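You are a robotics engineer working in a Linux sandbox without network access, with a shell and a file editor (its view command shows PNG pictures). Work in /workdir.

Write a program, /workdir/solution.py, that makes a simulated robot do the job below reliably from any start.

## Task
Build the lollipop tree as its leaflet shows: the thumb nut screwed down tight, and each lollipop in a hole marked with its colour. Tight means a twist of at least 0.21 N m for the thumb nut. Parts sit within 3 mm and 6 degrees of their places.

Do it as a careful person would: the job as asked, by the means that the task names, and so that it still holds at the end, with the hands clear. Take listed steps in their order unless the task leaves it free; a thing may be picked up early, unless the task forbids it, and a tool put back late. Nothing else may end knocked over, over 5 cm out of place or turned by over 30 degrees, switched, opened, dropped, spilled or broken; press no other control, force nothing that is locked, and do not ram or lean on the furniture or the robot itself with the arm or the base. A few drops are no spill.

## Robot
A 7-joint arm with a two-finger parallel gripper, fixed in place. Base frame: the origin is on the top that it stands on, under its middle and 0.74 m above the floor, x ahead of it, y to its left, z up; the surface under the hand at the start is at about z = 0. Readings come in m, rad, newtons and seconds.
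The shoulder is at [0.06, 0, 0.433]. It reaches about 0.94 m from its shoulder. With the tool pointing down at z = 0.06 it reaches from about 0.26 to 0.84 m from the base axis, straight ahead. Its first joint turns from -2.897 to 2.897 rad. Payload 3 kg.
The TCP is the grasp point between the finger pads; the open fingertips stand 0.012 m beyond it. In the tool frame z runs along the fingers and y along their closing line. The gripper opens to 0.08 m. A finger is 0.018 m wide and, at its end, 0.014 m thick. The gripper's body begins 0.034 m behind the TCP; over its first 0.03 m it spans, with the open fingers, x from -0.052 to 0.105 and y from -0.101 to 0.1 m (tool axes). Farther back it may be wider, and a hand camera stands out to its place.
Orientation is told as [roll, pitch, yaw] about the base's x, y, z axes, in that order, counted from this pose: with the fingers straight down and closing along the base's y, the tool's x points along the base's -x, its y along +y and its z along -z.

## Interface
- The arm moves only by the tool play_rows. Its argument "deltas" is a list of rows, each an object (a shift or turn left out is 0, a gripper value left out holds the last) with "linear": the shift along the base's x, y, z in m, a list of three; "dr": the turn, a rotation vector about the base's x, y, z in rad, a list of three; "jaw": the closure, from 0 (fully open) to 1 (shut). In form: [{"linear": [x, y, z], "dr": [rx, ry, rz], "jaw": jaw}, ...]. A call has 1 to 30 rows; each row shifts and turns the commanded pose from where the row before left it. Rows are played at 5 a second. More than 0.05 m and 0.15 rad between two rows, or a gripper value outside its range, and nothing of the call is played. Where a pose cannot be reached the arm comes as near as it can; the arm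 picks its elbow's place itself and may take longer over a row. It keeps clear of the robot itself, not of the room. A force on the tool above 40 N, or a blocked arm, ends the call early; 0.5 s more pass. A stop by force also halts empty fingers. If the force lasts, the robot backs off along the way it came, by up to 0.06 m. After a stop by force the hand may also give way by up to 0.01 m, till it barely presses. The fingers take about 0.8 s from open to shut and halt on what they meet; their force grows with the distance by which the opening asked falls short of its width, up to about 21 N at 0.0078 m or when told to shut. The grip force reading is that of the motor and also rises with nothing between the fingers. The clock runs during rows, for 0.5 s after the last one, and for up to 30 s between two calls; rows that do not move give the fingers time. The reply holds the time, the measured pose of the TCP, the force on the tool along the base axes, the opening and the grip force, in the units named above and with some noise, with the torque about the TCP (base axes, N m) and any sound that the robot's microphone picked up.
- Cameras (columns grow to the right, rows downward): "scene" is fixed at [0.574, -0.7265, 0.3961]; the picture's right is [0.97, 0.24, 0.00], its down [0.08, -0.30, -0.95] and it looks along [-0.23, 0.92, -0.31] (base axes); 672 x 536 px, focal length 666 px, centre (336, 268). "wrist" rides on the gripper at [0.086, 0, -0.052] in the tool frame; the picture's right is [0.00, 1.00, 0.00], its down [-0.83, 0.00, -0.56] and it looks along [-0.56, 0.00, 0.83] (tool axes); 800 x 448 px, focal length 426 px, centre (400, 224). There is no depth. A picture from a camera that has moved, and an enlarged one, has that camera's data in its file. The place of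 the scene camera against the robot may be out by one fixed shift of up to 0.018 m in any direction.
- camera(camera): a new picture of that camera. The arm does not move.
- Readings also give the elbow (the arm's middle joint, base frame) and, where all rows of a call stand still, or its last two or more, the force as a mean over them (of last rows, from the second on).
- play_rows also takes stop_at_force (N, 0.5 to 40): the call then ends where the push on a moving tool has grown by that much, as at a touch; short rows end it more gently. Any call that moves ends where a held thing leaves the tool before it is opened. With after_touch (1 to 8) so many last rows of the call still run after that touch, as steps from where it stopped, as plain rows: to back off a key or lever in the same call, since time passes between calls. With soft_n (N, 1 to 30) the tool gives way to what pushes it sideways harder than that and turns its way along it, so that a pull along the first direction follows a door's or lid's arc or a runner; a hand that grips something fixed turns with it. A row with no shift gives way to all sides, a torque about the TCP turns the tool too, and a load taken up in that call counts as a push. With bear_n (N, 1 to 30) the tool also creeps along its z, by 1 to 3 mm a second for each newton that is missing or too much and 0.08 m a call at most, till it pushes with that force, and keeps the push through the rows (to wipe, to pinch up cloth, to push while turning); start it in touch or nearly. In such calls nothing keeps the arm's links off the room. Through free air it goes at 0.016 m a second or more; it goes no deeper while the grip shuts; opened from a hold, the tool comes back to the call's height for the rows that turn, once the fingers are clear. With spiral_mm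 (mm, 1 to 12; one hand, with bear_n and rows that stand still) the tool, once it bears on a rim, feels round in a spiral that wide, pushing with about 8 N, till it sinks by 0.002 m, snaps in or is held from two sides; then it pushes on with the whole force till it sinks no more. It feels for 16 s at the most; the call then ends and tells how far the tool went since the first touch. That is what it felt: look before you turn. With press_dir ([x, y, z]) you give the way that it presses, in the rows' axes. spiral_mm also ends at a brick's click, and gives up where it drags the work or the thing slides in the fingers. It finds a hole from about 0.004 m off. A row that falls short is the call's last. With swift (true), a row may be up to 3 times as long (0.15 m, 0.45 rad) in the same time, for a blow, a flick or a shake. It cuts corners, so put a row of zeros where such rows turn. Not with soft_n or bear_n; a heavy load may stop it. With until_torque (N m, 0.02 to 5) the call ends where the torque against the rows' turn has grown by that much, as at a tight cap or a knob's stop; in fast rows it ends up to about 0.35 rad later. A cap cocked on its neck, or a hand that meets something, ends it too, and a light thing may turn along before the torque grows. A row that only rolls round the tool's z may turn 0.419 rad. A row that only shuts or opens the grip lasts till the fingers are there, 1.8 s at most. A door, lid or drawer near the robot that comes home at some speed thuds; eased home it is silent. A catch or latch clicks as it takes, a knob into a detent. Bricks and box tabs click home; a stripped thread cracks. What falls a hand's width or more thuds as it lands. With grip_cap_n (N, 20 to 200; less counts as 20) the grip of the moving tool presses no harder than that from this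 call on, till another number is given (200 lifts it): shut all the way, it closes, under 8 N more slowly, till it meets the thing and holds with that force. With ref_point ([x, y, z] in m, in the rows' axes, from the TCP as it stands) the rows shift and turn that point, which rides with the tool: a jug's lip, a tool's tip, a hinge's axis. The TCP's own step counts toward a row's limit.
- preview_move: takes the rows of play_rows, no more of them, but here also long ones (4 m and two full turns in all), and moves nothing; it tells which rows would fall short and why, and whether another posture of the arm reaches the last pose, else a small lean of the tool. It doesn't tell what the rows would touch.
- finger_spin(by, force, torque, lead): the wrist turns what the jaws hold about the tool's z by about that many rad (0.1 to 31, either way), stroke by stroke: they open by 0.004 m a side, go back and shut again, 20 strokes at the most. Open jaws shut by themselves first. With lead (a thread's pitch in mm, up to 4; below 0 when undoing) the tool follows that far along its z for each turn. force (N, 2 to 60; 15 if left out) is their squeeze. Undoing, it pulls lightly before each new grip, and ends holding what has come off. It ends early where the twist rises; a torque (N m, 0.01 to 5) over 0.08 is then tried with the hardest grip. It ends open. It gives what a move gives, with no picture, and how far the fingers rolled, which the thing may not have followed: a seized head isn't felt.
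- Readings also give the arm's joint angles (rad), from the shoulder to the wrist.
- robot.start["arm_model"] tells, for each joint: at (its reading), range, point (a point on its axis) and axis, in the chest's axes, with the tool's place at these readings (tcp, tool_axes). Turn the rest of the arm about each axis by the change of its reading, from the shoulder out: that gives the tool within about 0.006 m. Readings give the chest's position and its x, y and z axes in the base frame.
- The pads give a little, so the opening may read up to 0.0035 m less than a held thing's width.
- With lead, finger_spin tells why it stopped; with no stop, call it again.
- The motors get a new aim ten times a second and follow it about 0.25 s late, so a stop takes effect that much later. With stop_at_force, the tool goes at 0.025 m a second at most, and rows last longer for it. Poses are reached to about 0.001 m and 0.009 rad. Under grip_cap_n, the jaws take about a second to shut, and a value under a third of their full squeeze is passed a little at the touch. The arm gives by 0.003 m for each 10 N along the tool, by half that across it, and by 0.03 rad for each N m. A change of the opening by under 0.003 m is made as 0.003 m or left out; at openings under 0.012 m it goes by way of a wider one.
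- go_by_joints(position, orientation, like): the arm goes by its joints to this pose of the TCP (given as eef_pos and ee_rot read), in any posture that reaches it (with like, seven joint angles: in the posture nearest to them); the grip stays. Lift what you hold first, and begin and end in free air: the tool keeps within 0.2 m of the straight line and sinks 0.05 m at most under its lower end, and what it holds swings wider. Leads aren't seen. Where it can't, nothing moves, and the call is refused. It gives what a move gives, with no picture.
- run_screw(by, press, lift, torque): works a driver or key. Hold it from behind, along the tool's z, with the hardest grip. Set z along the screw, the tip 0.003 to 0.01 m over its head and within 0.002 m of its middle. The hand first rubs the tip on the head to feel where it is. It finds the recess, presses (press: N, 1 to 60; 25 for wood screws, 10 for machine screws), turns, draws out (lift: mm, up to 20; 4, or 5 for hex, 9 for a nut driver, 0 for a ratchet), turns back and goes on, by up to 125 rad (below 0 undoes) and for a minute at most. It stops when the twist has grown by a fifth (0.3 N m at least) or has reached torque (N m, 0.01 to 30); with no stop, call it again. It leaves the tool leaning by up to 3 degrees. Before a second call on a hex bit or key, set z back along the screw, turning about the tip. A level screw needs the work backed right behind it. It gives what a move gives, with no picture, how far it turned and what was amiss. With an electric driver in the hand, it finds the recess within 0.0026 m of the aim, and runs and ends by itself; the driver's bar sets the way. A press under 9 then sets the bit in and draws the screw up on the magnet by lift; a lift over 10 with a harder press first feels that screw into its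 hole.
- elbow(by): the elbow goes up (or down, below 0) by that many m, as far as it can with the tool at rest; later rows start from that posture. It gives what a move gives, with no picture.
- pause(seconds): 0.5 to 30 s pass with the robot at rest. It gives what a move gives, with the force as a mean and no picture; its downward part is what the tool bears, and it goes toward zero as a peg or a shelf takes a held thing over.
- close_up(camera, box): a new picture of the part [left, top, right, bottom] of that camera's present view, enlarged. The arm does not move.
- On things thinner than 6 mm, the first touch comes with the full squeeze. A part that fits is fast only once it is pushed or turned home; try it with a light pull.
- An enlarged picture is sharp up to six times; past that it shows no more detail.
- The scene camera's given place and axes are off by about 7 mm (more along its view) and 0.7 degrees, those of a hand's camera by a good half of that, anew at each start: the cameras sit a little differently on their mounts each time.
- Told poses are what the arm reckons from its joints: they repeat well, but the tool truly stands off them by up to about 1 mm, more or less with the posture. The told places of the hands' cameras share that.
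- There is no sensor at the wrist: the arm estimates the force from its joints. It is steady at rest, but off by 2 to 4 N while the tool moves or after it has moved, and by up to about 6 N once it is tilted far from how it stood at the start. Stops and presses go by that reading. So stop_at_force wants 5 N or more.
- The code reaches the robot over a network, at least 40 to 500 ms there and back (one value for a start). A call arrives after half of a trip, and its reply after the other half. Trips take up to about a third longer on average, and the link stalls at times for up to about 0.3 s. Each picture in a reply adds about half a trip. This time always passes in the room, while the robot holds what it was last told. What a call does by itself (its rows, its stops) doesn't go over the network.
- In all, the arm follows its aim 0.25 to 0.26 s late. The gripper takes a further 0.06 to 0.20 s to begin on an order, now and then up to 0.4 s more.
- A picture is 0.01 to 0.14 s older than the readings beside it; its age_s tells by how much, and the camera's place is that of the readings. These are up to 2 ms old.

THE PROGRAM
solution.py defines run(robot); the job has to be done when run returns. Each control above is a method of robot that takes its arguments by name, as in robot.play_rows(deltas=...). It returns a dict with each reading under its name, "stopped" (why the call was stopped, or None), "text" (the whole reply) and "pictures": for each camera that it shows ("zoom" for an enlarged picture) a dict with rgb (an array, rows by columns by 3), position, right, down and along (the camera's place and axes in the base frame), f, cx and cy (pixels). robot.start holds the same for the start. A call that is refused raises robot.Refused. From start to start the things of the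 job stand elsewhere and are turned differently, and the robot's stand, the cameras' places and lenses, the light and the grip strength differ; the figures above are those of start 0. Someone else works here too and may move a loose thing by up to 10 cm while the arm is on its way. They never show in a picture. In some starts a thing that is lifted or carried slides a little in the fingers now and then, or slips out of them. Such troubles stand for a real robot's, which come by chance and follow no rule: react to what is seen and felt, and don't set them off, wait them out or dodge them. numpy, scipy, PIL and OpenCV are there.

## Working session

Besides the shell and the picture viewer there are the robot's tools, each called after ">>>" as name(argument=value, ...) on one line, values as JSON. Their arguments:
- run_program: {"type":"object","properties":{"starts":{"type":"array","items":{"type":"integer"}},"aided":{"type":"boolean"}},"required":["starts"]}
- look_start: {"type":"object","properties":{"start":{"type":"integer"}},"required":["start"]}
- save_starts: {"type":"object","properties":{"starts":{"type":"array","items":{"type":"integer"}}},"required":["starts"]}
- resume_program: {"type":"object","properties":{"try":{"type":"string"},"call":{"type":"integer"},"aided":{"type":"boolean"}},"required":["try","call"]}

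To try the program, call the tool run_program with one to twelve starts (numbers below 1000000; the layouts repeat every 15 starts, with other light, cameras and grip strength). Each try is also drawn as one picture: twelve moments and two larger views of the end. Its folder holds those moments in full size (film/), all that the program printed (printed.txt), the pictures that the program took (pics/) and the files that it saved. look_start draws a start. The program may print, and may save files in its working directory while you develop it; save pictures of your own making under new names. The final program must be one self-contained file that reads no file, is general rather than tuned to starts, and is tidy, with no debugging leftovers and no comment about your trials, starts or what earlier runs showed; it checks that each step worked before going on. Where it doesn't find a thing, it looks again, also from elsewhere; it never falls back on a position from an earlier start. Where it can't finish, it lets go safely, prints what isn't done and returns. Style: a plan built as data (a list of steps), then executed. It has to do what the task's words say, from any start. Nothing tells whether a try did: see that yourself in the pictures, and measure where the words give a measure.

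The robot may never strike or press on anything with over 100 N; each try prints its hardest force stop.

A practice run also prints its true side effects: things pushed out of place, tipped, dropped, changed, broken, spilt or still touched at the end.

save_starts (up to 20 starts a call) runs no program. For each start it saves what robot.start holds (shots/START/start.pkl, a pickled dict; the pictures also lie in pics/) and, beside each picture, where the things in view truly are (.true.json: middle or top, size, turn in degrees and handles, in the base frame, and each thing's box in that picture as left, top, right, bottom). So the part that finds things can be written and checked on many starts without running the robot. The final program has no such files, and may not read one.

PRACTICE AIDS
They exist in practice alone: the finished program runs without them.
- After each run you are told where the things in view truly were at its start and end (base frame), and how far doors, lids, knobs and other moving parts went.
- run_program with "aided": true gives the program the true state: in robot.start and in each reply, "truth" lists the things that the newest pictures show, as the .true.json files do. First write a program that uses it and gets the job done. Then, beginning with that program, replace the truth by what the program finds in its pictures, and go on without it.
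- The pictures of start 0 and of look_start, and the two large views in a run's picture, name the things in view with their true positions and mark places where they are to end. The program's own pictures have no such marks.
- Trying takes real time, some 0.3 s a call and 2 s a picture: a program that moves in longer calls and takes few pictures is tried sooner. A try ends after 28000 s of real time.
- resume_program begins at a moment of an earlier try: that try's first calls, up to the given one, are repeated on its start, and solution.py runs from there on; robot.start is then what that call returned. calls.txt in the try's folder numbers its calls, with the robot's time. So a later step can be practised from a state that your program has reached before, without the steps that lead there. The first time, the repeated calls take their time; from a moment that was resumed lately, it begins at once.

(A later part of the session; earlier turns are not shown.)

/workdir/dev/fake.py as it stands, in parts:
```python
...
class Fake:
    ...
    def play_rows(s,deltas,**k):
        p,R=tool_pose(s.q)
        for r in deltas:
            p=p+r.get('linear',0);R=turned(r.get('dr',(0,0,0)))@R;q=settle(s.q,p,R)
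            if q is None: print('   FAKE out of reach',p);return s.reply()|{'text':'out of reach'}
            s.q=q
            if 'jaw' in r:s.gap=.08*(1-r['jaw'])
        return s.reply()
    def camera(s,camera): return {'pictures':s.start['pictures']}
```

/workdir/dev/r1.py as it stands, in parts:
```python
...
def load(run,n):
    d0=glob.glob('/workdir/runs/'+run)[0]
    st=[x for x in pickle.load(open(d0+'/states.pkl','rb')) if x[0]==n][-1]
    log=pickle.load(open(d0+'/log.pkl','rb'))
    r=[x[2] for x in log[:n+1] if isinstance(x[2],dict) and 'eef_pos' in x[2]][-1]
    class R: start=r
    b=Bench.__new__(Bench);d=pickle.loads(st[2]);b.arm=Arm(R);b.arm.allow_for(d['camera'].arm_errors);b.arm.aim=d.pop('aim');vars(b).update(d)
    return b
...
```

View /workdir/runs/044_start149/film.png

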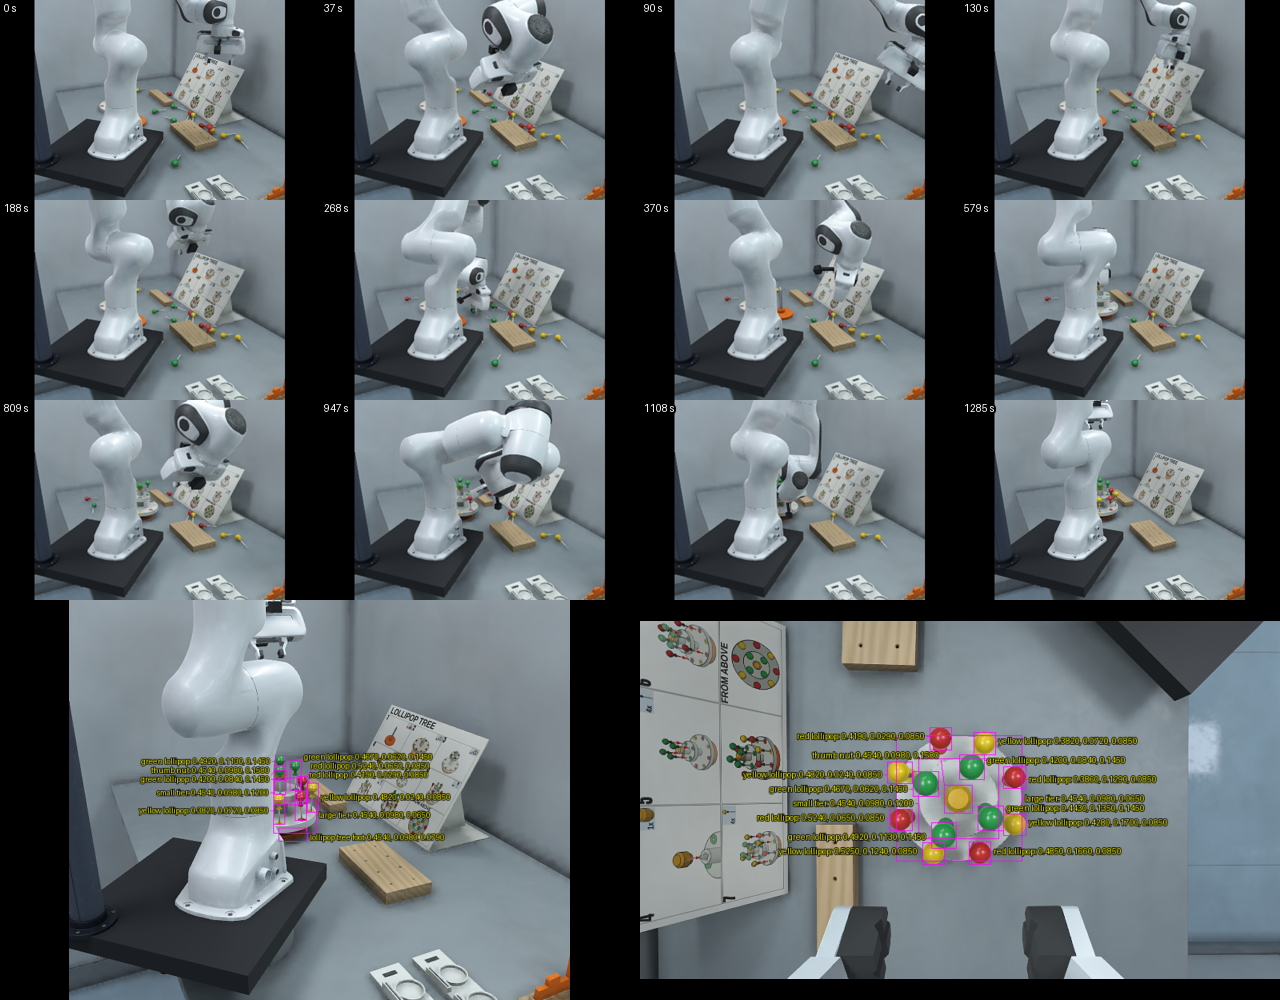

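```bash
cd /workdir/dev; cat exp_nut.py; echo ------; cat exp_turn.py; echo -----; grep -n -A14 '# 285 finger_spin' ../runs/044_start149/printed.txt | cut -c1-200; sed -n '280,292p' ../runs/044_start149/calls.txt; python3 - <<'E'
import pickle
log=pickle.load(open('/workdir/runs/044_start149/log.pkl','rb'))
print(log[285][2]['text'])
E
```

```text
import numpy as np
def run(robot):
    def pic():
        r=robot.camera(camera='wrist');T={t['name']:t for t in r['truth']}
        return ' '.join('%s %s z%s'%(k[-4:],T[k]['yaw'],T[k]['centre'][2]) for k in ('thumb nut','large tier') if k in T)
    print(pic())
    for k,tq in enumerate((0.08,0.15,0.2,0.25,0.3,0.3,0.35,0.4,0.5)):
        r=robot.finger_spin(by=15.6 if k==0 else 0.7,force=15,torque=tq,lead=1.25)
        print(tq,r['text'].split('fingers rolled')[-1].replace('\n',' | ')[:45],r['joint angles'][6],pic())
------
"""lays the nut down toppled, and lets the program stand it up"""
import sys; sys.path.insert(0,'/workdir/dev')
import trace_ as T
import main as M
from main import *
def truth(b):
    r=b.arm.robot.log
    for e in r[::-1]:
        if isinstance(e[2],dict) and e[2].get('truth'):
            for t in e[2]['truth']:
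                if 'nut' in t['name']: return t
def topple(b,lean,drop):
    nut=b.find('nut');h=turning_holds()
    pitch=np.arccos(-h.axes[:,2,2]);h=replace(h,costs=h.costs-6*pitch if lean>90 or 1 else h.costs)
    old=M.ways_to_leave
    M.ways_to_leave=lambda t:[(n.shifted(drop*UP),-.05*l) for l in range(40,lean+1,10) for n in t.leaning([l])]
    try:
        v=first(picks(b,b.room(nut),nut,h));take(b,v);put_down(b)
    finally: M.ways_to_leave=old
    take_stock(b);print('TRUTH',truth(b),'SEEN',T.show(b.find('nut')),b.find('nut').middle)
def script(robot):
    b=Bench(robot);take_stock(b);print('TRUTH',truth(b),'SEEN',T.show(b.find('nut')),b.find('nut').middle)
    for plan in SCRIPT:
        try:
            for lean,drop in plan: topple(b,lean,drop)
            for _ in range(4):
                if b.find('nut').upright: break
                make_room_for(b,[b.find('nut')]);print('TRUTH',truth(b),'SEEN',T.show(b.find('nut')),b.find('nut').middle)
        except Trouble as e:
            print('TROUBLE looking again',e);take_stock(b);print('TRUTH',truth(b),'SEEN',T.show(b.find('nut')),b.find('nut').middle)
SCRIPT=[[(90,0.),(180,0.)],[(90,.04)]]
def run(robot):
    M.run=script;T.run(robot)
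-----
513:   # 285 finger_spin {'by': 1.3, 'force': 60, 'torque': 0.3, 'lead': 1.25} t655 [0.4544 0.0982 0.1604] F [-1.3  0.2 -0.5] g 0.0483 fingers rolled: 0.017 | strokes: 2 | stopped: the twist at the wr
514-   # 286 play_rows {'rows': 1, 'jaw': 0.45} t656 [0.4544 0.0982 0.1604] F [-1.3  0.1 -0.5] g 0.0441 
515-   # 287 play_rows {'rows': 4} t658 [0.4543 0.0981 0.2208] F [-0.6  2.4 -0.5] g 0.0441 
516-< spin_nut True 0.2s
517-   # 288 camera
518-> follow_tree @288 large tier [0.4538 0.0985 0.035 ] yaw-24.8 tilt0.0
519-> look_again @288 large tier [0.4538 0.0985 0.035 ] yaw-24.8 tilt0.0 0.006 ; 0.003 ; 0.0015
520-< look_again large tier [0.4535 0.0984 0.0347] yaw-24.9 tilt0.0 0.0s
521-< follow_tree large tier [0.4535 0.0984 0.0347] yaw-24.9 tilt0.0 0.0s
522-> follow_tree @288 small tier [0.4535 0.0984 0.095 ] yaw-24.9 tilt0.0
523-> look_again @288 small tier [0.4535 0.0984 0.095 ] yaw-24.9 tilt0.0 0.006 ; 0.003 ; 0.0015
524-< look_again small tier [0.454  0.0981 0.0947] yaw-25.0 tilt0.0 0.0s
525-< follow_tree small tier [0.454  0.0981 0.0947] yaw-25.0 tilt0.0 0.0s
526-> look_again @288 nut [0.454  0.0981 0.145 ] yaw-0.2 tilt0.0 0.01 ; 0.006 ; 0.003 ; 0.0015
527-< look_again nut [0.454  0.0981 0.1441] yaw-0.2 tilt0.0 0.0s
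280 638.3 s finger_spin
281 639.6 s play_rows
282 640.7 s play_rows
283 641.8 s play_rows
284 655.2 s finger_spin
285 656.2 s play_rows
286 657.7 s play_rows
287 657.9 s camera
288 661.6 s play_rows
289 664.4 s go_by_joints
290 666.0 s go_by_joints
291 666.2 s camera
292 669.7 s play_rows
clock: 655.2
eef_pos: [0.4544, 0.0982, 0.1604]
ee_rot: [0.0, -0.003, 1.883]
ft_force: [-1.3, 0.2, -0.5]
mean force: [-1.29, 0.14, -0.49]
moment: [0.08, -0.03, 0.06]
finger_gap: 0.0483
grip_force: 0.1
joint angles: [-0.03, 0.232, 0.225, 2.684, -0.211, 0.236, -1.489]
elbow: [0.212, 0.014, 0.7221]
chest position: [-0.0, 0.0, 0.4328]
chest axes: [[1.0, 0.0, 0.0], [0.0, 1.0, 0.0], [0.0, 0.0, 1.0]]
fingers rolled: 0.017
strokes: 2
stopped: the twist at the wrist rose to the torque asked for
```

```bash
cd /workdir; cat > solution.py <<'E'
import numpy as np
def run(robot):
    def pic():
        r=robot.camera(camera='wrist');T={t['name']:t for t in r['truth']}
        return ' '.join('%s %s'%(k[-4:],T[k]['yaw']) for k in ('thumb nut','large tier') if k in T)
    def mz(): return np.mean([robot.pause(seconds=0.5)['moment'][2] for _ in range(3)])
    print('open',round(mz(),3),pic())
    robot.play_rows(deltas=[{'jaw':1.0},{},{}])
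    print('shut',round(mz(),3),pic())
    for k in range(14):
        r=robot.play_rows(deltas=[{'dr':[0,0,0.004 if k<8 else 0.02]}]*2+[{},{}])
        print(k,r['ee_rot'][2],'moment',r['moment'][2],round(mz(),3),pic() if k%3==1 else '')
E
```

```text
(no output)
```

>>> resume_program(try="044_start149", call=285, aided=true)

```text
start 149: the program ran to its end; ended at 735 s after 70 calls; force stops 0; side effects: lol knob is still touched; picture: runs/045_start149/film.png
truly, at the start (base frame, m): lollipop tree foot middle [0.354, 0.098, 0.079], turned -25.0 degrees; large tier middle [0.498, 0.266, 0.03], turned -145.0 degrees; small tier middle [0.222, -0.05, 0.025], turned 20.0 degrees; red lollipop middle [0.279, -0.288, 0.052], turned -17.0 degrees; yellow lollipop middle [0.795, 0.243, 0.008], turned 46.0 degrees; red lollipop middle [0.435, -0.26, 0.008], turned -124.0 degrees; yellow lollipop middle [0.381, -0.362, 0.008], turned -103.0 degrees; red lollipop middle [0.507, -0.146, 0.008], turned -120.0 degrees; yellow lollipop middle [0.488, -0.174, 0.008], turned -107.0 degrees; red lollipop middle [0.795, 0.065, 0.008], turned -12.0 degrees; yellow lollipop middle [0.334, -0.424, 0.008], turned 155.0 degrees; green lollipop middle [0.446, -0.067, 0.008], turned -11.0 degrees; green lollipop middle [0.118, -0.197, 0.008], turned -62.0 degrees; green lollipop middle [0.524, 0.019, 0.008], turned 26.0 degrees; green lollipop middle [0.591, -0.07, 0.008], turned -36.0 degrees; thumb nut middle [0.384, -0.285, 0.013], turned 123.0 degrees
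truly, at the end (base frame, m): lollipop tree foot middle [0.454, 0.098, 0.079], turned -24.0 degrees; large tier middle [0.454, 0.097, 0.065], turned 156.0 degrees; small tier middle [0.454, 0.097, 0.12], turned -24.0 degrees; red lollipop middle [0.559, 0.459, 0.008], turned -108.0 degrees; red lollipop middle [0.435, -0.26, 0.008], turned -124.0 degrees; yellow lollipop middle [0.381, -0.362, 0.008], turned -103.0 degrees; red lollipop middle [0.507, -0.146, 0.008], turned -120.0 degrees; yellow lollipop middle [0.488, -0.174, 0.008], turned -107.0 degrees; red lollipop middle [0.795, 0.065, 0.008], turned -12.0 degrees; yellow lollipop middle [0.334, -0.424, 0.008], turned 155.0 degrees; green lollipop middle [0.446, -0.067, 0.008], turned -11.0 degrees; green lollipop middle [0.118, -0.197, 0.008], turned -62.0 degrees; green lollipop middle [0.229, 0.175, 0.009], turned 126.0 degrees; thumb nut middle [0.454, 0.098, 0.158], turned -60.0 degrees; long lollipop block middle [0.693, 0.071, 0.014], turned -135.0 degrees; wide lollipop block middle [0.316, -0.205, 0.014], turned -137.0 degrees
open 0.103  nut -77.0 tier 155.0
shut -0.097  nut -77.0 tier 155.0
0 2.068 moment -0.07 -0.14 
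1 2.075 moment -0.02 -0.047  nut -77.0 tier 155.0
2 2.082 moment -0.03 -0.147 
3 2.091 moment -0.4 -0.323 
4 2.101 moment -0.14 0.033  nut -75.0 tier 155.0
5 2.11 moment 0.1 -0.2 
6 2.117 moment 0.01 -0.2 
7 2.124 moment -0.1 -0.127  nut -74.0 tier 155.0
8 2.164 moment -0.32 -0.087 
9 2.202 moment -0.18 -0.213 
10 2.25 moment -0.1 -0.147  nut -67.0 tier 156.0
11 2.292 moment -0.28 0.003 
12 2.332 moment 0.05 -0.117 
13 2.367 moment -0.07 -0.047  nut -60.0 tier 156.0
```

```bash
cd /workdir/runs; for f in $(grep -l '^0.08 ' */printed.txt); do echo $f; cat $f | cut -c1-200; done; cd ../dev; cat j4.py; for r in 40 41 42 43 44; do python3 j4.py $r; done 2>&1 | cut -c1-200
```

```text
022_start30/printed.txt
      {'name': 'lollipop tree foot', 'centre': [0.347, 0.208, 0.079], 'yaw': 12.0, 'tilt': 0, 'foot_top_z': [0.0, 0.158]}
      {'name': 'large tier', 'centre': [0.347, 0.208, 0.065], 'yaw': 12.0, 'tilt': 0, 'foot_top_z': [0.035, 0.095]}
      {'name': 'small tier', 'centre': [0.347, 0.208, 0.12], 'yaw': -168.0, 'tilt': 0, 'foot_top_z': [0.095, 0.145]}
      {'name': 'thumb nut', 'centre': [0.347, 0.208, 0.16], 'yaw': -35.0, 'tilt': 0, 'foot_top_z': [0.147, 0.173]}
0.08 : 1, the hardest at 40 N | fingers rolled: 11.065 | strokes: 6 | stopped: the twist at the wrist rose to the torque asked for [-0.08, -0.14, 0.03] [0.0, -0.007, 0.815] -0.347
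      {'name': 'lollipop tree foot', 'centre': [0.347, 0.207, 0.079], 'yaw': 12.0, 'tilt': 0, 'foot_top_z': [0.0, 0.158]}
      {'name': 'large tier', 'centre': [0.347, 0.208, 0.065], 'yaw': 12.0, 'tilt': 0, 'foot_top_z': [0.035, 0.095]}
      {'name': 'small tier', 'centre': [0.347, 0.208, 0.12], 'yaw': -168.0, 'tilt': 0, 'foot_top_z': [0.095, 0.145]}
      {'name': 'thumb nut', 'centre': [0.347, 0.207, 0.158], 'yaw': 31.0, 'tilt': 0, 'foot_top_z': [0.145, 0.17]}
0.12 : 1, the hardest at 40 N | fingers rolled: 0.017 | strokes: 2 | stopped: the twist at the wrist rose to the torque asked for [-0.18, 0.05, 0.07] [0.0, -0.007, 0.803] -0.335
      {'name': 'lollipop tree foot', 'centre': [0.347, 0.207, 0.079], 'yaw': 12.0, 'tilt': 0, 'foot_top_z': [0.0, 0.158]}
      {'name': 'large tier', 'centre': [0.347, 0.208, 0.065], 'yaw': 12.0, 'tilt': 0, 'foot_top_z': [0.035, 0.095]}
      {'name': 'small tier', 'centre': [0.347, 0.208, 0.12], 'yaw': -168.0, 'tilt': 0, 'foot_top_z': [0.095, 0.145]}
      {'name': 'thumb nut', 'centre': [0.347, 0.207, 0.158], 'yaw': 30.0, 'tilt': 0, 'foot_top_z': [0.145, 0.17]}
0.16 : 1, the hardest at 40 N | fingers rolled: 0.017 | strokes: 2 | stopped: the twist at the wrist rose to the torque asked for [0.04, -0.02, 0.03] [0.002, -0.007, 0.693] -0.234
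      {'name': 'lollipop tree foot', 'centre': [0.347, 0.207, 0.079], 'yaw': 12.0, 'tilt': 0, 'foot_top_z': [0.0, 0.158]}
      {'name': 'large tier', 'centre': [0.347, 0.208, 0.065], 'yaw': 12.0, 'tilt': 0, 'foot_top_z': [0.035, 0.095]}
      {'name': 'small tier', 'centre': [0.347, 0.208, 0.12], 'yaw': -168.0, 'tilt': 0, 'foot_top_z': [0.095, 0.145]}
      {'name': 'thumb nut', 'centre': [0.347, 0.207, 0.158], 'yaw': 24.0, 'tilt': 0, 'foot_top_z': [0.145, 0.17]}
0.2 : 1, the hardest at 40 N | fingers rolled: 0.017 | strokes: 2 | stopped: the twist at the wrist rose to the torque asked for [-0.02, 0.21, 0.04] [0.002, -0.009, 0.637] -0.178
      {'name': 'lollipop tree foot', 'centre': [0.347, 0.207, 0.079], 'yaw': 12.0, 'tilt': 0, 'foot_top_z': [0.0, 0.158]}
      {'name': 'large tier', 'centre': [0.347, 0.208, 0.065], 'yaw': 12.0, 'tilt': 0, 'foot_top_z': [0.035, 0.095]}
      {'name': 'small tier', 'centre': [0.347, 0.208, 0.12], 'yaw': -168.0, 'tilt': 0, 'foot_top_z': [0.095, 0.145]}
      {'name': 'thumb nut', 'centre': [0.347, 0.207, 0.158], 'yaw': 21.0, 'tilt': 0, 'foot_top_z': [0.145, 0.17]}
0.25 : 1, the hardest at 40 N | fingers rolled: 0.017 | strokes: 2 | stopped: the twist at the wrist rose to the torque asked for [0.13, -0.01, 0.14] [0.0, -0.009, 0.52] -0.065
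      {'name': 'lollipop tree foot', 'centre': [0.347, 0.207, 0.079], 'yaw': 12.0, 'tilt': 0, 'foot_top_z': [0.0, 0.158]}
      {'name': 'large tier', 'centre': [0.347, 0.208, 0.065], 'yaw': 12.0, 'tilt': 0, 'foot_top_z': [0.035, 0.095]}
      {'name': 'small tier', 'centre': [0.347, 0.208, 0.12], 'yaw': -168.0, 'tilt': 0, 'foot_top_z': [0.095, 0.145]}
      {'name': 'thumb nut', 'centre': [0.347, 0.207, 0.158], 'yaw': 15.0, 'tilt': 0, 'foot_top_z': [0.145, 0.17]}
0.3 : 1, the hardest at 40 N | fingers rolled: 0.017 | strokes: 2 | stopped: the twist at the wrist rose to the torque asked for [0.11, -0.05, 0.01] [-0.002, -0.01, 0.487] -0.024
      {'name': 'lollipop tree foot', 'centre': [0.347, 0.207, 0.079], 'yaw': 12.0, 'tilt': 0, 'foot_top_z': [0.0, 0.158]}
      {'name': 'large tier', 'centre': [0.347, 0.208, 0.065], 'yaw': 11.0, 'tilt': 0, 'foot_top_z': [0.035, 0.095]}
      {'name': 'small tier', 'centre': [0.347, 0.208, 0.12], 'yaw': -169.0, 'tilt': 0, 'foot_top_z': [0.095, 0.145]}
      {'name': 'thumb nut', 'centre': [0.347, 0.207, 0.158], 'yaw': 14.0, 'tilt': 0, 'foot_top_z': [0.145, 0.17]}
0.3 : 1, the hardest at 40 N | fingers rolled: 0.017 | strokes: 2 | stopped: the twist at the wrist rose to the torque asked for [0.25, 0.22, -0.01] [-0.002, -0.007, 0.379] 0.082
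      {'name': 'lollipop tree foot', 'centre': [0.347, 0.207, 0.079], 'yaw': 12.0, 'tilt': 0, 'foot_top_z': [0.0, 0.158]}
      {'name': 'large tier', 'centre': [0.347, 0.208, 0.065], 'yaw': 11.0, 'tilt': 0, 'foot_top_z': [0.035, 0.095]}
      {'name': 'small tier', 'centre': [0.346, 0.208, 0.12], 'yaw': -169.0, 'tilt': 0, 'foot_top_z': [0.095, 0.145]}
      {'name': 'thumb nut', 'centre': [0.347, 0.207, 0.158], 'yaw': 8.0, 'tilt': 0, 'foot_top_z': [0.145, 0.17]}
0.35 : 1, the hardest at 40 N | fingers rolled: 0.017 | strokes: 2 | stopped: the twist at the wrist rose to the torque asked for [0.36, -0.02, -0.02] [0.0, -0.003, 0.356] 0.099
      {'name': 'lollipop tree foot', 'centre': [0.346, 0.207, 0.079], 'yaw': 12.0, 'tilt': 0, 'foot_top_z': [0.0, 0.158]}
      {'name': 'large tier', 'centre': [0.346, 0.207, 0.065], 'yaw': 12.0, 'tilt': 0, 'foot_top_z': [0.035, 0.095]}
      {'name': 'small tier', 'centre': [0.346, 0.207, 0.12], 'yaw': -168.0, 'tilt': 0, 'foot_top_z': [0.095, 0.145]}
      {'name': 'thumb nut', 'centre': [0.346, 0.207, 0.158], 'yaw': 6.0, 'tilt': 0, 'foot_top_z': [0.145, 0.17]}
0.4 : 1, the hardest at 40 N | fingers rolled: 0.977 | strokes: 2 [-0.07, 0.23, 0.14] [0.0, -0.002, -0.625] 1.131
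      {'name': 'lollipop tree foot', 'centre': [0.346, 0.207, 0.079], 'yaw': 7.0, 'tilt': 0, 'foot_top_z': [0.0, 0.158]}
      {'name': 'large tier', 'centre': [0.346, 0.207, 0.065], 'yaw': 7.0, 'tilt': 0, 'foot_top_z': [0.035, 0.095]}
      {'name': 'small tier', 'centre': [0.345, 0.207, 0.12], 'yaw': -173.0, 'tilt': 0, 'foot_top_z': [0.095, 0.145]}
      {'name': 'thumb nut', 'centre': [0.346, 0.207, 0.158], 'yaw': -1.0, 'tilt': 0, 'foot_top_z': [0.145, 0.17]}
0.5 : 1, the hardest at 40 N | fingers rolled: 0.995 | strokes: 1 [0.16, 0.21, 0.07] [0.0, 0.002, -1.632] 2.061
      {'name': 'lollipop tree foot', 'centre': [0.346, 0.207, 0.079], 'yaw': 6.0, 'tilt': 0, 'foot_top_z': [0.0, 0.158]}
      {'name': 'large tier', 'centre': [0.346, 0.207, 0.065], 'yaw': 6.0, 'tilt': 0, 'foot_top_z': [0.035, 0.095]}
      {'name': 'small tier', 'centre': [0.346, 0.207, 0.12], 'yaw': -174.0, 'tilt': 0, 'foot_top_z': [0.095, 0.145]}
      {'name': 'thumb nut', 'centre': [0.346, 0.207, 0.158], 'yaw': -3.0, 'tilt': 0, 'foot_top_z': [0.145, 0.17]}
023_start8/printed.txt
 nut -77.0 z0.159 tier -49.0 z0.065
0.08 : 5.76 | strokes: 8 | stopped: the twist at t 1.299  nut -83.0 z0.158 tier -49.0 z0.065
0.15 : 0.157 | strokes: 2 | stopped: the twist at  1.491  nut -97.0 z0.158 tier -49.0 z0.065
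0.2 : 0.017 | strokes: 2 | stopped: the twist at  1.494  nut -98.0 z0.158 tier -49.0 z0.065
0.25 : 0.017 | strokes: 2 | stopped: the twist at  1.531  nut -99.0 z0.158 tier -49.0 z0.065
0.3 : 0.698 | strokes: 1 2.093  nut -101.0 z0.158 tier -50.0 z0.065
0.3 : 0.698 | strokes: 1 1.838  nut -101.0 z0.158 tier -50.0 z0.065
0.35 : 0.698 | strokes: 1 1.801  nut -102.0 z0.158 tier -50.0 z0.065
0.4 : 0.698 | strokes: 2 1.597  nut -102.0 z0.158 tier -50.0 z0.065
0.5 : 0.698 | strokes: 1 2.08  nut -103.0 z0.158 tier -50.0 z0.065
import pickle,sys,glob,re,numpy as np
sys.path.insert(0,'/workdir/dev')
import main as M
np.set_printoptions(precision=2,suppress=True,linewidth=200)
for f in sorted(glob.glob('/workdir/runs/0[2-9]*/log.pkl')):
    if int(f.split('/')[3][:3])<int(sys.argv[1]): continue
    log=pickle.load(open(f,'rb'))
    q=np.array(log[0][2]['joint angles']);rows=[]
    for i,(n,k,r) in enumerate(log[:800]):
        if n=='finger_spin' and isinstance(r,dict):
            rows.append((i,q,np.array(r['joint angles']),re.search(r'rolled: (\S+)',r['text']).group(1),re.search(r'strokes: (\S+)',r['text']).group(1),(r['stopped'] or '')[:9],r['eef_pos'][2]))
        if isinstance(r,dict) and 'joint angles' in r: q=np.array(r['joint angles'])
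    if rows:
        print(f.split('/')[3],rows[0][0],rows[0][1],'drift %.2f'%max(np.abs(r[2]-rows[0][1])[:6].max() for r in rows),' '.join('%s/%s%s(%.1f,z%.0f)'%(r[3][:4],r[4],{'the twist':'T','the force':'F!','':''}.get(r[5],r[5]),r[2][6],r[6]*1e3) for r in rows[:7]))
040_start76 186 [-1.26  0.17  0.24  2.74 -0.2   0.24 -1.7 ] drift 0.97 15.6/6(0.9,z168) 15.6/6(0.9,z166) 6.66/4T(0.5,z165) 0.01/2T(-1.7,z166)
040_start79 187 [-0.13  0.06 -0.06  2.92  0.    0.15 -2.09] drift 2.74 3.94/2F!(2.1,z168) 15.3/6(1.9,z162) 15.3/6(1.9,z159) 1.99/3T(0.6,z159) 0.71/3T(0.7,z159) 0.01/2T(1.3,z160) 1.29/3(1.8,z160)
040_start81 168 [-1.21  0.21  0.27  2.67 -0.2   0.28 -1.62] drift 1.01 15.6/6(1.0,z170) 15.6/6(0.9,z168) 6.23/4T(0.4,z167) 0.03/2T(-1.6,z166)
040_start83 169 [-0.23  0.1   0.12  2.87 -0.06  0.18 -1.79] drift 0.71 15.6/6(0.9,z166) 15.6/6(0.9,z163) 6.21/4T(0.4,z162) 0.03/2T(-1.6,z162)
040_start84 289 [-1.11  0.21  0.29  2.68 -0.23  0.27 -1.65] drift 0.92 15.6/6(0.9,z166) 15.6/6(0.9,z162) 6.21/4T(0.4,z159) 0.19/2T(-1.5,z159)
040_start87 254 [-0.72  0.14  0.07  2.8  -0.06  0.21 -1.81] drift 0.67 15.6/6(0.9,z165) 15.6/6(0.9,z161) 6.21/4T(0.3,z159) 0.19/2T(-1.4,z158)
041_start103 193 [-0.02  0.17  0.05  2.75 -0.04  0.23 -1.69] drift 0.50 15.6/6(1.1,z165) 15.6/6(1.1,z162) 6.47/4T(0.5,z160) 0.20/2T(-1.3,z160) 0.38/2T(-1.2,z160)
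041_start109 281 [-0.65  0.42  0.61  2.4   2.57 -0.45  1.48] drift 0.61 15.6/6(1.2,z164) 15.6/6(1.2,z159) 6.82/5T(-0.5,z156) 0.19/2T(-3.3,z155) 1.29/2(-2.4,z154) 0.01/2T(-3.6,z152) 0.01/2T(-0.7,z162)
041_start119 311 [-0.11  0.2   0.3   2.69 -0.23  0.27 -1.68] drift 0.79 15.6/6(0.9,z167) 15.6/6(1.0,z163) 6.21/4T(0.5,z161) 0.03/2T(-1.5,z161) 0.01/2T(-1.6,z161)
041_start90 223 [ 0.35  0.08  0.16  2.9  -0.03  0.16 -1.74] drift 0.72 15.6/6(1.3,z166) 15.6/6(1.0,z166) 6.42/4T(0.6,z165) 0.19/2T(-1.5,z165) 0.29/2T(-1.4,z164)
041_start94 230 [-0.13  0.07 -0.06  2.92  0.    0.15 -2.1 ] drift 0.73 15.6/6(0.7,z169) 15.6/6(0.7,z168) 6.10/3F!(1.0,z168) 0.20/2T(-1.9,z167) 0.01/2T(-2.0,z167) 0.01/2T(-2.0,z167)
041_start99 266 [-0.97  0.16  0.2   2.75 -0.11  0.24 -1.71] drift 0.87 15.6/6(0.9,z168) 15.6/6(0.9,z164) 6.21/4T(0.3,z162) 0.01/2T(-1.7,z162) 0.01/2T(-1.7,z162)
042_start102 214 [-0.77  0.15  0.12  2.78 -0.1   0.22 -1.77] drift 0.72 15.6/6(0.9,z166) 15.6/6(0.9,z163) 6.23/4T(0.3,z161) 0.03/2T(-1.6,z160) 0.01/2T(-1.6,z160)
042_start105 201 [ 0.18  0.12  0.3   2.83 -0.2   0.2  -1.58] drift 0.98 15.6/6(1.1,z170) 15.6/6(1.2,z167) 6.49/4T(0.5,z166) 0.03/2T(-1.4,z167) 0.29/2T(-1.3,z166)
042_start109 249 [-0.24  0.15  0.14  2.78 -0.12  0.22 -1.74] drift 0.74 15.6/6(1.0,z168) 15.6/6(1.0,z170) 6.23/4T(0.4,z169) 0.03/2T(-1.6,z169) 0.03/2T(-1.7,z169)
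042_start114 203 [-0.94  0.16  0.16  2.76 -0.14  0.22 -1.69] drift 0.87 15.6/6(1.0,z165) 15.6/6(0.9,z163) 6.21/4T(0.2,z161) 0.03/2T(-1.6,z161) 0.01/2T(-1.6,z161)
042_start124 216 [-0.21  0.15  0.11  2.78 -0.07  0.21 -1.77] drift 0.72 15.6/6(1.0,z166) 15.6/6(0.9,z162) 6.23/4T(0.5,z161) 0.03/2T(-1.6,z161) 0.01/2T(-1.6,z161)
042_start134 229 [-0.07  0.2   0.27  2.69 -0.21  0.27 -1.53] drift 0.74 15.6/6(1.1,z166) 15.6/6(1.1,z163) 6.49/4T(0.6,z161) 0.03/2T(-1.3,z161) 0.01/2T(-1.4,z161)
043_start121 206 [-1.14  0.17  0.14  2.73 -0.09  0.25 -1.78] drift 0.82 15.6/6(0.8,z168) 15.6/6(0.8,z165) 6.19/4T(0.3,z164) 0.26/2T(-1.6,z164) 0.01/2T(-1.8,z163)
043_start122 166 [-1.15  0.14  0.25  2.79 -0.19  0.21 -1.59] drift 1.07 15.6/6(1.0,z165) 15.6/6(1.0,z163) 6.21/4T(0.4,z161) 0.01/2T(-1.6,z161) 0.01/2T(-1.6,z161)
043_start123 202 [-0.62  0.21  0.18  2.68 -0.18  0.27 -1.66] drift 0.74 15.6/6(1.0,z165) 15.6/6(1.0,z161) 6.21/4T(0.4,z160) 0.03/2T(-1.6,z159) 0.01/2T(-1.6,z159)
043_start125 121 [-0.18  0.18  0.16  2.73 -0.12  0.24 -1.65] drift 0.78 15.6/6(1.1,z165) 15.6/6(1.0,z161) 6.23/4T(0.6,z160) 0.03/2T(-1.4,z159) 0.03/2T(-1.6,z159)
043_start126 205 [-1.19  0.2   0.28  2.68 -0.21  0.27 -1.57] drift 0.95 15.6/6(1.0,z167) 15.6/6(1.0,z164) 6.49/4T(0.5,z162) 0.01/2T(-1.5,z162) 0.20/2T(-1.5,z162)
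043_start127 304 [-0.13  0.2   0.3   2.7  -0.23  0.25 -2.23] drift 0.65 15.6/6(0.5,z166) 15.6/6(0.5,z162) 6.28/4T(0.1,z160) 0.01/2T(-2.1,z160) 0.03/2T(-2.0,z160)
044_start128 287 [-0.08  0.1  -0.01  2.87  0.02  0.18 -2.37] drift 0.47 15.6/6(0.5,z166) 15.6/6(0.5,z162) 6.30/4T(-0.0,z160) 0.03/2T(-2.0,z160) 0.03/2T(-2.2,z160)
044_start130 236 [-0.21  0.12  0.07  2.83 -0.08  0.19 -1.81] drift 0.62 15.6/6(1.0,z167) 15.6/6(1.0,z163) 6.65/4T(0.5,z162) 0.01/2T(-1.6,z162) 0.01/2T(-1.7,z162)
044_start131 197 [-1.06  0.23  0.14  2.62 -0.11  0.29 -1.69] drift 0.83 15.6/6(0.9,z167) 15.6/6(0.9,z163) 6.21/4T(0.3,z161) 0.03/2T(-1.5,z160) 0.29/2T(-1.5,z160)
044_start133 194 [-0.07  0.16  0.09  2.74 -0.04  0.24 -1.69] drift 0.55 15.6/6(1.1,z167) 15.6/6(1.1,z163) 6.47/4T(0.5,z162) 0.01/2T(-1.5,z162) 0.01/2T(-1.6,z161)
044_start142 157 [-0.13  0.2   0.3   2.7  -0.23  0.26 -1.54] drift 0.79 15.6/6(1.1,z166) 15.6/6(1.1,z162) 6.47/4T(0.6,z160) 0.03/2T(-1.2,z160) 0.29/2T(-1.2,z160)
044_start149 269 [-0.1   0.2   0.29  2.69 -0.22  0.27 -1.69] drift 0.74 15.6/6(1.0,z166) 15.6/6(0.9,z163) 6.33/4T(0.6,z161) 0.03/2T(-1.5,z161) 0.01/2T(-1.5,z160)
041_start103 193 [-0.02  0.17  0.05  2.75 -0.04  0.23 -1.69] drift 0.50 15.6/6(1.1,z165) 15.6/6(1.1,z162) 6.47/4T(0.5,z160) 0.20/2T(-1.3,z160) 0.38/2T(-1.2,z160)
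041_start109 281 [-0.65  0.42  0.61  2.4   2.57 -0.45  1.48] drift 0.61 15.6/6(1.2,z164) 15.6/6(1.2,z159) 6.82/5T(-0.5,z156) 0.19/2T(-3.3,z155) 1.29/2(-2.4,z154) 0.01/2T(-3.6,z152) 0.01/2T(-0.7,z162)
041_start119 311 [-0.11  0.2   0.3   2.69 -0.23  0.27 -1.68] drift 0.79 15.6/6(0.9,z167) 15.6/6(1.0,z163) 6.21/4T(0.5,z161) 0.03/2T(-1.5,z161) 0.01/2T(-1.6,z161)
041_start90 223 [ 0.35  0.08  0.16  2.9  -0.03  0.16 -1.74] drift 0.72 15.6/6(1.3,z166) 15.6/6(1.0,z166) 6.42/4T(0.6,z165) 0.19/2T(-1.5,z165) 0.29/2T(-1.4,z164)
041_start94 230 [-0.13  0.07 -0.06  2.92  0.    0.15 -2.1 ] drift 0.73 15.6/6(0.7,z169) 15.6/6(0.7,z168) 6.10/3F!(1.0,z168) 0.20/2T(-1.9,z167) 0.01/2T(-2.0,z167) 0.01/2T(-2.0,z167)
041_start99 266 [-0.97  0.16  0.2   2.75 -0.11  0.24 -1.71] drift 0.87 15.6/6(0.9,z168) 15.6/6(0.9,z164) 6.21/4T(0.3,z162) 0.01/2T(-1.7,z162) 0.01/2T(-1.7,z162)
042_start102 214 [-0.77  0.15  0.12  2.78 -0.1   0.22 -1.77] drift 0.72 15.6/6(0.9,z166) 15.6/6(0.9,z163) 6.23/4T(0.3,z161) 0.03/2T(-1.6,z160) 0.01/2T(-1.6,z160)
042_start105 201 [ 0.18  0.12  0.3   2.83 -0.2   0.2  -1.58] drift 0.98 15.6/6(1.1,z170) 15.6/6(1.2,z167) 6.49/4T(0.5,z166) 0.03/2T(-1.4,z167) 0.29/2T(-1.3,z166)
042_start109 249 [-0.24  0.15  0.14  2.78 -0.12  0.22 -1.74] drift 0.74 15.6/6(1.0,z168) 15.6/6(1.0,z170) 6.23/4T(0.4,z169) 0.03/2T(-1.6,z169) 0.03/2T(-1.7,z169)
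042_start114 203 [-0.94  0.16  0.16  2.76 -0.14  0.22 -1.69] drift 0.87 15.6/6(1.0,z165) 15.6/6(0.9,z163) 6.21/4T(0.2,z161) 0.03/2T(-1.6,z161) 0.01/2T(-1.6,z161)
042_start124 216 [-0.21  0.15  0.11  2.78 -0.07  0.21 -1.77] drift 0.72 15.6/6(1.0,z166) 15.6/6(0.9,z162) 6.23/4T(0.5,z161) 0.03/2T(-1.6,z161) 0.01/2T(-1.6,z161)
042_start134 229 [-0.07  0.2   0.27  2.69 -0.21  0.27 -1.53] drift 0.74 15.6/6(1.1,z166) 15.6/6(1.1,z163) 6.49/4T(0.6,z161) 0.03/2T(-1.3,z161) 0.01/2T(-1.4,z161)
043_start121 206 [-1.14  0.17  0.14  2.73 -0.09  0.25 -1.78] drift 0.82 15.6/6(0.8,z168) 15.6/6(0.8,z165) 6.19/4T(0.3,z164) 0.26/2T(-1.6,z164) 0.01/2T(-1.8,z163)
043_start122 166 [-1.15  0.14  0.25  2.79 -0.19  0.21 -1.59] drift 1.07 15.6/6(1.0,z165) 15.6/6(1.0,z163) 6.21/4T(0.4,z161) 0.01/2T(-1.6,z161) 0.01/2T(-1.6,z161)
043_start123 202 [-0.62  0.21  0.18  2.68 -0.18  0.27 -1.66] drift 0.74 15.6/6(1.0,z165) 15.6/6(1.0,z161) 6.21/4T(0.4,z160) 0.03/2T(-1.6,z159) 0.01/2T(-1.6,z159)
043_start125 121 [-0.18  0.18  0.16  2.73 -0.12  0.24 -1.65] drift 0.78 15.6/6(1.1,z165) 15.6/6(1.0,z161) 6.23/4T(0.6,z160) 0.03/2T(-1.4,z159) 0.03/2T(-1.6,z159)
043_start126 205 [-1.19  0.2   0.28  2.68 -0.21  0.27 -1.57] drift 0.95 15.6/6(1.0,z167) 15.6/6(1.0,z164) 6.49/4T(0.5,z162) 0.01/2T(-1.5,z162) 0.20/2T(-1.5,z162)
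043_start127 304 [-0.13  0.2   0.3   2.7  -0.23  0.25 -2.23] drift 0.65 15.6/6(0.5,z166) 15.6/6(0.5,z162) 6.28/4T(0.1,z160) 0.01/2T(-2.1,z160) 0.03/2T(-2.0,z160)
044_start128 287 [-0.08  0.1  -0.01  2.87  0.02  0.18 -2.37] drift 0.47 15.6/6(0.5,z166) 15.6/6(0.5,z162) 6.30/4T(-0.0,z160) 0.03/2T(-2.0,z160) 0.03/2T(-2.2,z160)
044_start130 236 [-0.21  0.12  0.07  2.83 -0.08  0.19 -1.81] drift 0.62 15.6/6(1.0,z167) 15.6/6(1.0,z163) 6.65/4T(0.5,z162) 0.01/2T(-1.6,z162) 0.01/2T(-1.7,z162)
044_start131 197 [-1.06  0.23  0.14  2.62 -0.11  0.29 -1.69] drift 0.83 15.6/6(0.9,z167) 15.6/6(0.9,z163) 6.21/4T(0.3,z161) 0.03/2T(-1.5,z160) 0.29/2T(-1.5,z160)
044_start133 194 [-0.07  0.16  0.09  2.74 -0.04  0.24 -1.69] drift 0.55 15.6/6(1.1,z167) 15.6/6(1.1,z163) 6.47/4T(0.5,z162) 0.01/2T(-1.5,z162) 0.01/2T(-1.6,z161)
044_start142 157 [-0.13  0.2   0.3   2.7  -0.23  0.26 -1.54] drift 0.79 15.6/6(1.1,z166) 15.6/6(1.1,z162) 6.47/4T(0.6,z160) 0.03/2T(-1.2,z160) 0.29/2T(-1.2,z160)
044_start149 269 [-0.1   0.2   0.29  2.69 -0.22  0.27 -1.69] drift 0.74 15.6/6(1.0,z166) 15.6/6(0.9,z163) 6.33/4T(0.6,z161) 0.03/2T(-1.5,z161) 0.01/2T(-1.5,z160)
042_start102 214 [-0.77  0.15  0.12  2.78 -0.1   0.22 -1.77] drift 0.72 15.6/6(0.9,z166) 15.6/6(0.9,z163) 6.23/4T(0.3,z161) 0.03/2T(-1.6,z160) 0.01/2T(-1.6,z160)
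042_start105 201 [ 0.18  0.12  0.3   2.83 -0.2   0.2  -1.58] drift 0.98 15.6/6(1.1,z170) 15.6/6(1.2,z167) 6.49/4T(0.5,z166) 0.03/2T(-1.4,z167) 0.29/2T(-1.3,z166)
042_start109 249 [-0.24  0.15  0.14  2.78 -0.12  0.22 -1.74] drift 0.74 15.6/6(1.0,z168) 15.6/6(1.0,z170) 6.23/4T(0.4,z169) 0.03/2T(-1.6,z169) 0.03/2T(-1.7,z169)
042_start114 203 [-0.94  0.16  0.16  2.76 -0.14  0.22 -1.69] drift 0.87 15.6/6(1.0,z165) 15.6/6(0.9,z163) 6.21/4T(0.2,z161) 0.03/2T(-1.6,z161) 0.01/2T(-1.6,z161)
042_start124 216 [-0.21  0.15  0.11  2.78 -0.07  0.21 -1.77] drift 0.72 15.6/6(1.0,z166) 15.6/6(0.9,z162) 6.23/4T(0.5,z161) 0.03/2T(-1.6,z161) 0.01/2T(-1.6,z161)
042_start134 229 [-0.07  0.2   0.27  2.69 -0.21  0.27 -1.53] drift 0.74 15.6/6(1.1,z166) 15.6/6(1.1,z163) 6.49/4T(0.6,z161) 0.03/2T(-1.3,z161) 0.01/2T(-1.4,z161)
043_start121 206 [-1.14  0.17  0.14  2.73 -0.09  0.25 -1.78] drift 0.82 15.6/6(0.8,z168) 15.6/6(0.8,z165) 6.19/4T(0.3,z164) 0.26/2T(-1.6,z164) 0.01/2T(-1.8,z163)
043_start122 166 [-1.15  0.14  0.25  2.79 -0.19  0.21 -1.59] drift 1.07 15.6/6(1.0,z165) 15.6/6(1.0,z163) 6.21/4T(0.4,z161) 0.01/2T(-1.6,z161) 0.01/2T(-1.6,z161)
043_start123 202 [-0.62  0.21  0.18  2.68 -0.18  0.27 -1.66] drift 0.74 15.6/6(1.0,z165) 15.6/6(1.0,z161) 6.21/4T(0.4,z160) 0.03/2T(-1.6,z159) 0.01/2T(-1.6,z159)
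043_start125 121 [-0.18  0.18  0.16  2.73 -0.12  0.24 -1.65] drift 0.78 15.6/6(1.1,z165) 15.6/6(1.0,z161) 6.23/4T(0.6,z160) 0.03/2T(-1.4,z159) 0.03/2T(-1.6,z159)
043_start126 205 [-1.19  0.2   0.28  2.68 -0.21  0.27 -1.57] drift 0.95 15.6/6(1.0,z167) 15.6/6(1.0,z164) 6.49/4T(0.5,z162) 0.01/2T(-1.5,z162) 0.20/2T(-1.5,z162)
043_start127 304 [-0.13  0.2   0.3   2.7  -0.23  0.25 -2.23] drift 0.65 15.6/6(0.5,z166) 15.6/6(0.5,z162) 6.28/4T(0.1,z160) 0.01/2T(-2.1,z160) 0.03/2T(-2.0,z160)
044_start128 287 [-0.08  0.1  -0.01  2.87  0.02  0.18 -2.37] drift 0.47 15.6/6(0.5,z166) 15.6/6(0.5,z162) 6.30/4T(-0.0,z160) 0.03/2T(-2.0,z160) 0.03/2T(-2.2,z160)
044_start130 236 [-0.21  0.12  0.07  2.83 -0.08  0.19 -1.81] drift 0.62 15.6/6(1.0,z167) 15.6/6(1.0,z163) 6.65/4T(0.5,z162) 0.01/2T(-1.6,z162) 0.01/2T(-1.7,z162)
044_start131 197 [-1.06  0.23  0.14  2.62 -0.11  0.29 -1.69] drift 0.83 15.6/6(0.9,z167) 15.6/6(0.9,z163) 6.21/4T(0.3,z161) 0.03/2T(-1.5,z160) 0.29/2T(-1.5,z160)
044_start133 194 [-0.07  0.16  0.09  2.74 -0.04  0.24 -1.69] drift 0.55 15.6/6(1.1,z167) 15.6/6(1.1,z163) 6.47/4T(0.5,z162) 0.01/2T(-1.5,z162) 0.01/2T(-1.6,z161)
044_start142 157 [-0.13  0.2   0.3   2.7  -0.23  0.26 -1.54] drift 0.79 15.6/6(1.1,z166) 15.6/6(1.1,z162) 6.47/4T(0.6,z160) 0.03/2T(-1.2,z160) 0.29/2T(-1.2,z160)
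044_start149 269 [-0.1   0.2   0.29  2.69 -0.22  0.27 -1.69] drift 0.74 15.6/6(1.0,z166) 15.6/6(0.9,z163) 6.33/4T(0.6,z161) 0.03/2T(-1.5,z161) 0.01/2T(-1.5,z160)
043_start121 206 [-1.14  0.17  0.14  2.73 -0.09  0.25 -1.78] drift 0.82 15.6/6(0.8,z168) 15.6/6(0.8,z165) 6.19/4T(0.3,z164) 0.26/2T(-1.6,z164) 0.01/2T(-1.8,z163)
043_start122 166 [-1.15  0.14  0.25  2.79 -0.19  0.21 -1.59] drift 1.07 15.6/6(1.0,z165) 15.6/6(1.0,z163) 6.21/4T(0.4,z161) 0.01/2T(-1.6,z161) 0.01/2T(-1.6,z161)
043_start123 202 [-0.62  0.21  0.18  2.68 -0.18  0.27 -1.66] drift 0.74 15.6/6(1.0,z165) 15.6/6(1.0,z161) 6.21/4T(0.4,z160) 0.03/2T(-1.6,z159) 0.01/2T(-1.6,z159)
043_start125 121 [-0.18  0.18  0.16  2.73 -0.12  0.24 -1.65] drift 0.78 15.6/6(1.1,z165) 15.6/6(1.0,z161) 6.23/4T(0.6,z160) 0.03/2T(-1.4,z159) 0.03/2T(-1.6,z159)
043_start126 205 [-1.19  0.2   0.28  2.68 -0.21  0.27 -1.57] drift 0.95 15.6/6(1.0,z167) 15.6/6(1.0,z164) 6.49/4T(0.5,z162) 0.01/2T(-1.5,z162) 0.20/2T(-1.5,z162)
043_start127 304 [-0.13  0.2   0.3   2.7  -0.23  0.25 -2.23] drift 0.65 15.6/6(0.5,z166) 15.6/6(0.5,z162) 6.28/4T(0.1,z160) 0.01/2T(-2.1,z160) 0.03/2T(-2.0,z160)
044_start128 287 [-0.08  0.1  -0.01  2.87  0.02  0.18 -2.37] drift 0.47 15.6/6(0.5,z166) 15.6/6(0.5,z162) 6.30/4T(-0.0,z160) 0.03/2T(-2.0,z160) 0.03/2T(-2.2,z160)
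044_start130 236 [-0.21  0.12  0.07  2.83 -0.08  0.19 -1.81] drift 0.62 15.6/6(1.0,z167) 15.6/6(1.0,z163) 6.65/4T(0.5,z162) 0.01/2T(-1.6,z162) 0.01/2T(-1.7,z162)
044_start131 197 [-1.06  0.23  0.14  2.62 -0.11  0.29 -1.69] drift 0.83 15.6/6(0.9,z167) 15.6/6(0.9,z163) 6.21/4T(0.3,z161) 0.03/2T(-1.5,z160) 0.29/2T(-1.5,z160)
044_start133 194 [-0.07  0.16  0.09  2.74 -0.04  0.24 -1.69] drift 0.55 15.6/6(1.1,z167) 15.6/6(1.1,z163) 6.47/4T(0.5,z162) 0.01/2T(-1.5,z162) 0.01/2T(-1.6,z161)
044_start142 157 [-0.13  0.2   0.3   2.7  -0.23  0.26 -1.54] drift 0.79 15.6/6(1.1,z166) 15.6/6(1.1,z162) 6.47/4T(0.6,z160) 0.03/2T(-1.2,z160) 0.29/2T(-1.2,z160)
044_start149 269 [-0.1   0.2   0.29  2.69 -0.22  0.27 -1.69] drift 0.74 15.6/6(1.0,z166) 15.6/6(0.9,z163) 6.33/4T(0.6,z161) 0.03/2T(-1.5,z161) 0.01/2T(-1.5,z160)
044_start128 287 [-0.08  0.1  -0.01  2.87  0.02  0.18 -2.37] drift 0.47 15.6/6(0.5,z166) 15.6/6(0.5,z162) 6.30/4T(-0.0,z160) 0.03/2T(-2.0,z160) 0.03/2T(-2.2,z160)
044_start130 236 [-0.21  0.12  0.07  2.83 -0.08  0.19 -1.81] drift 0.62 15.6/6(1.0,z167) 15.6/6(1.0,z163) 6.65/4T(0.5,z162) 0.01/2T(-1.6,z162) 0.01/2T(-1.7,z162)
044_start131 197 [-1.06  0.23  0.14  2.62 -0.11  0.29 -1.69] drift 0.83 15.6/6(0.9,z167) 15.6/6(0.9,z163) 6.21/4T(0.3,z161) 0.03/2T(-1.5,z160) 0.29/2T(-1.5,z160)
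044_start133 194 [-0.07  0.16  0.09  2.74 -0.04  0.24 -1.69] drift 0.55 15.6/6(1.1,z167) 15.6/6(1.1,z163) 6.47/4T(0.5,z162) 0.01/2T(-1.5,z162) 0.01/2T(-1.6,z161)
044_start142 157 [-0.13  0.2   0.3   2.7  -0.23  0.26 -1.54] drift 0.79 15.6/6(1.1,z166) 15.6/6(1.1,z162) 6.47/4T(0.6,z160) 0.03/2T(-1.2,z160) 0.29/2T(-1.2,z160)
044_start149 269 [-0.1   0.2   0.29  2.69 -0.22  0.27 -1.69] drift 0.74 15.6/6(1.0,z166) 15.6/6(0.9,z163) 6.33/4T(0.6,z161) 0.03/2T(-1.5,z161) 0.01/2T(-1.5,z160)
```

```bash
cd /workdir; cat > solution.py <<'E'
import numpy as np
def run(robot):
    def pic():
        r=robot.camera(camera='wrist');T={t['name']:t for t in r['truth']}
        return ' '.join('%s %s'%(k[-4:],T[k]['yaw']) for k in ('thumb nut','large tier') if k in T)
    def mz(n=40):
        v=[robot.pause(seconds=0.5)['moment'][2] for _ in range(n)];return '%.3f +-%.3f'%(np.mean(v),np.std(v)/n**.5)
    robot.play_rows(deltas=[{'dr':[0,0,0.01]}]*4+[{},{}]);print('open, after ccw',mz())
    robot.play_rows(deltas=[{'dr':[0,0,-0.01]}]*4+[{},{}]);print('open, after cw',mz(),pic())
    robot.play_rows(deltas=[{'jaw':1.0},{},{}])
    print('shut',mz(),pic())
    for k in range(8):
        r=robot.play_rows(deltas=[{'dr':[0,0,-0.005 if k<5 else -0.012]}]*2+[{},{}])
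        print(k,r['ee_rot'][2],mz(),pic())
E
```

```text
(no output)
```

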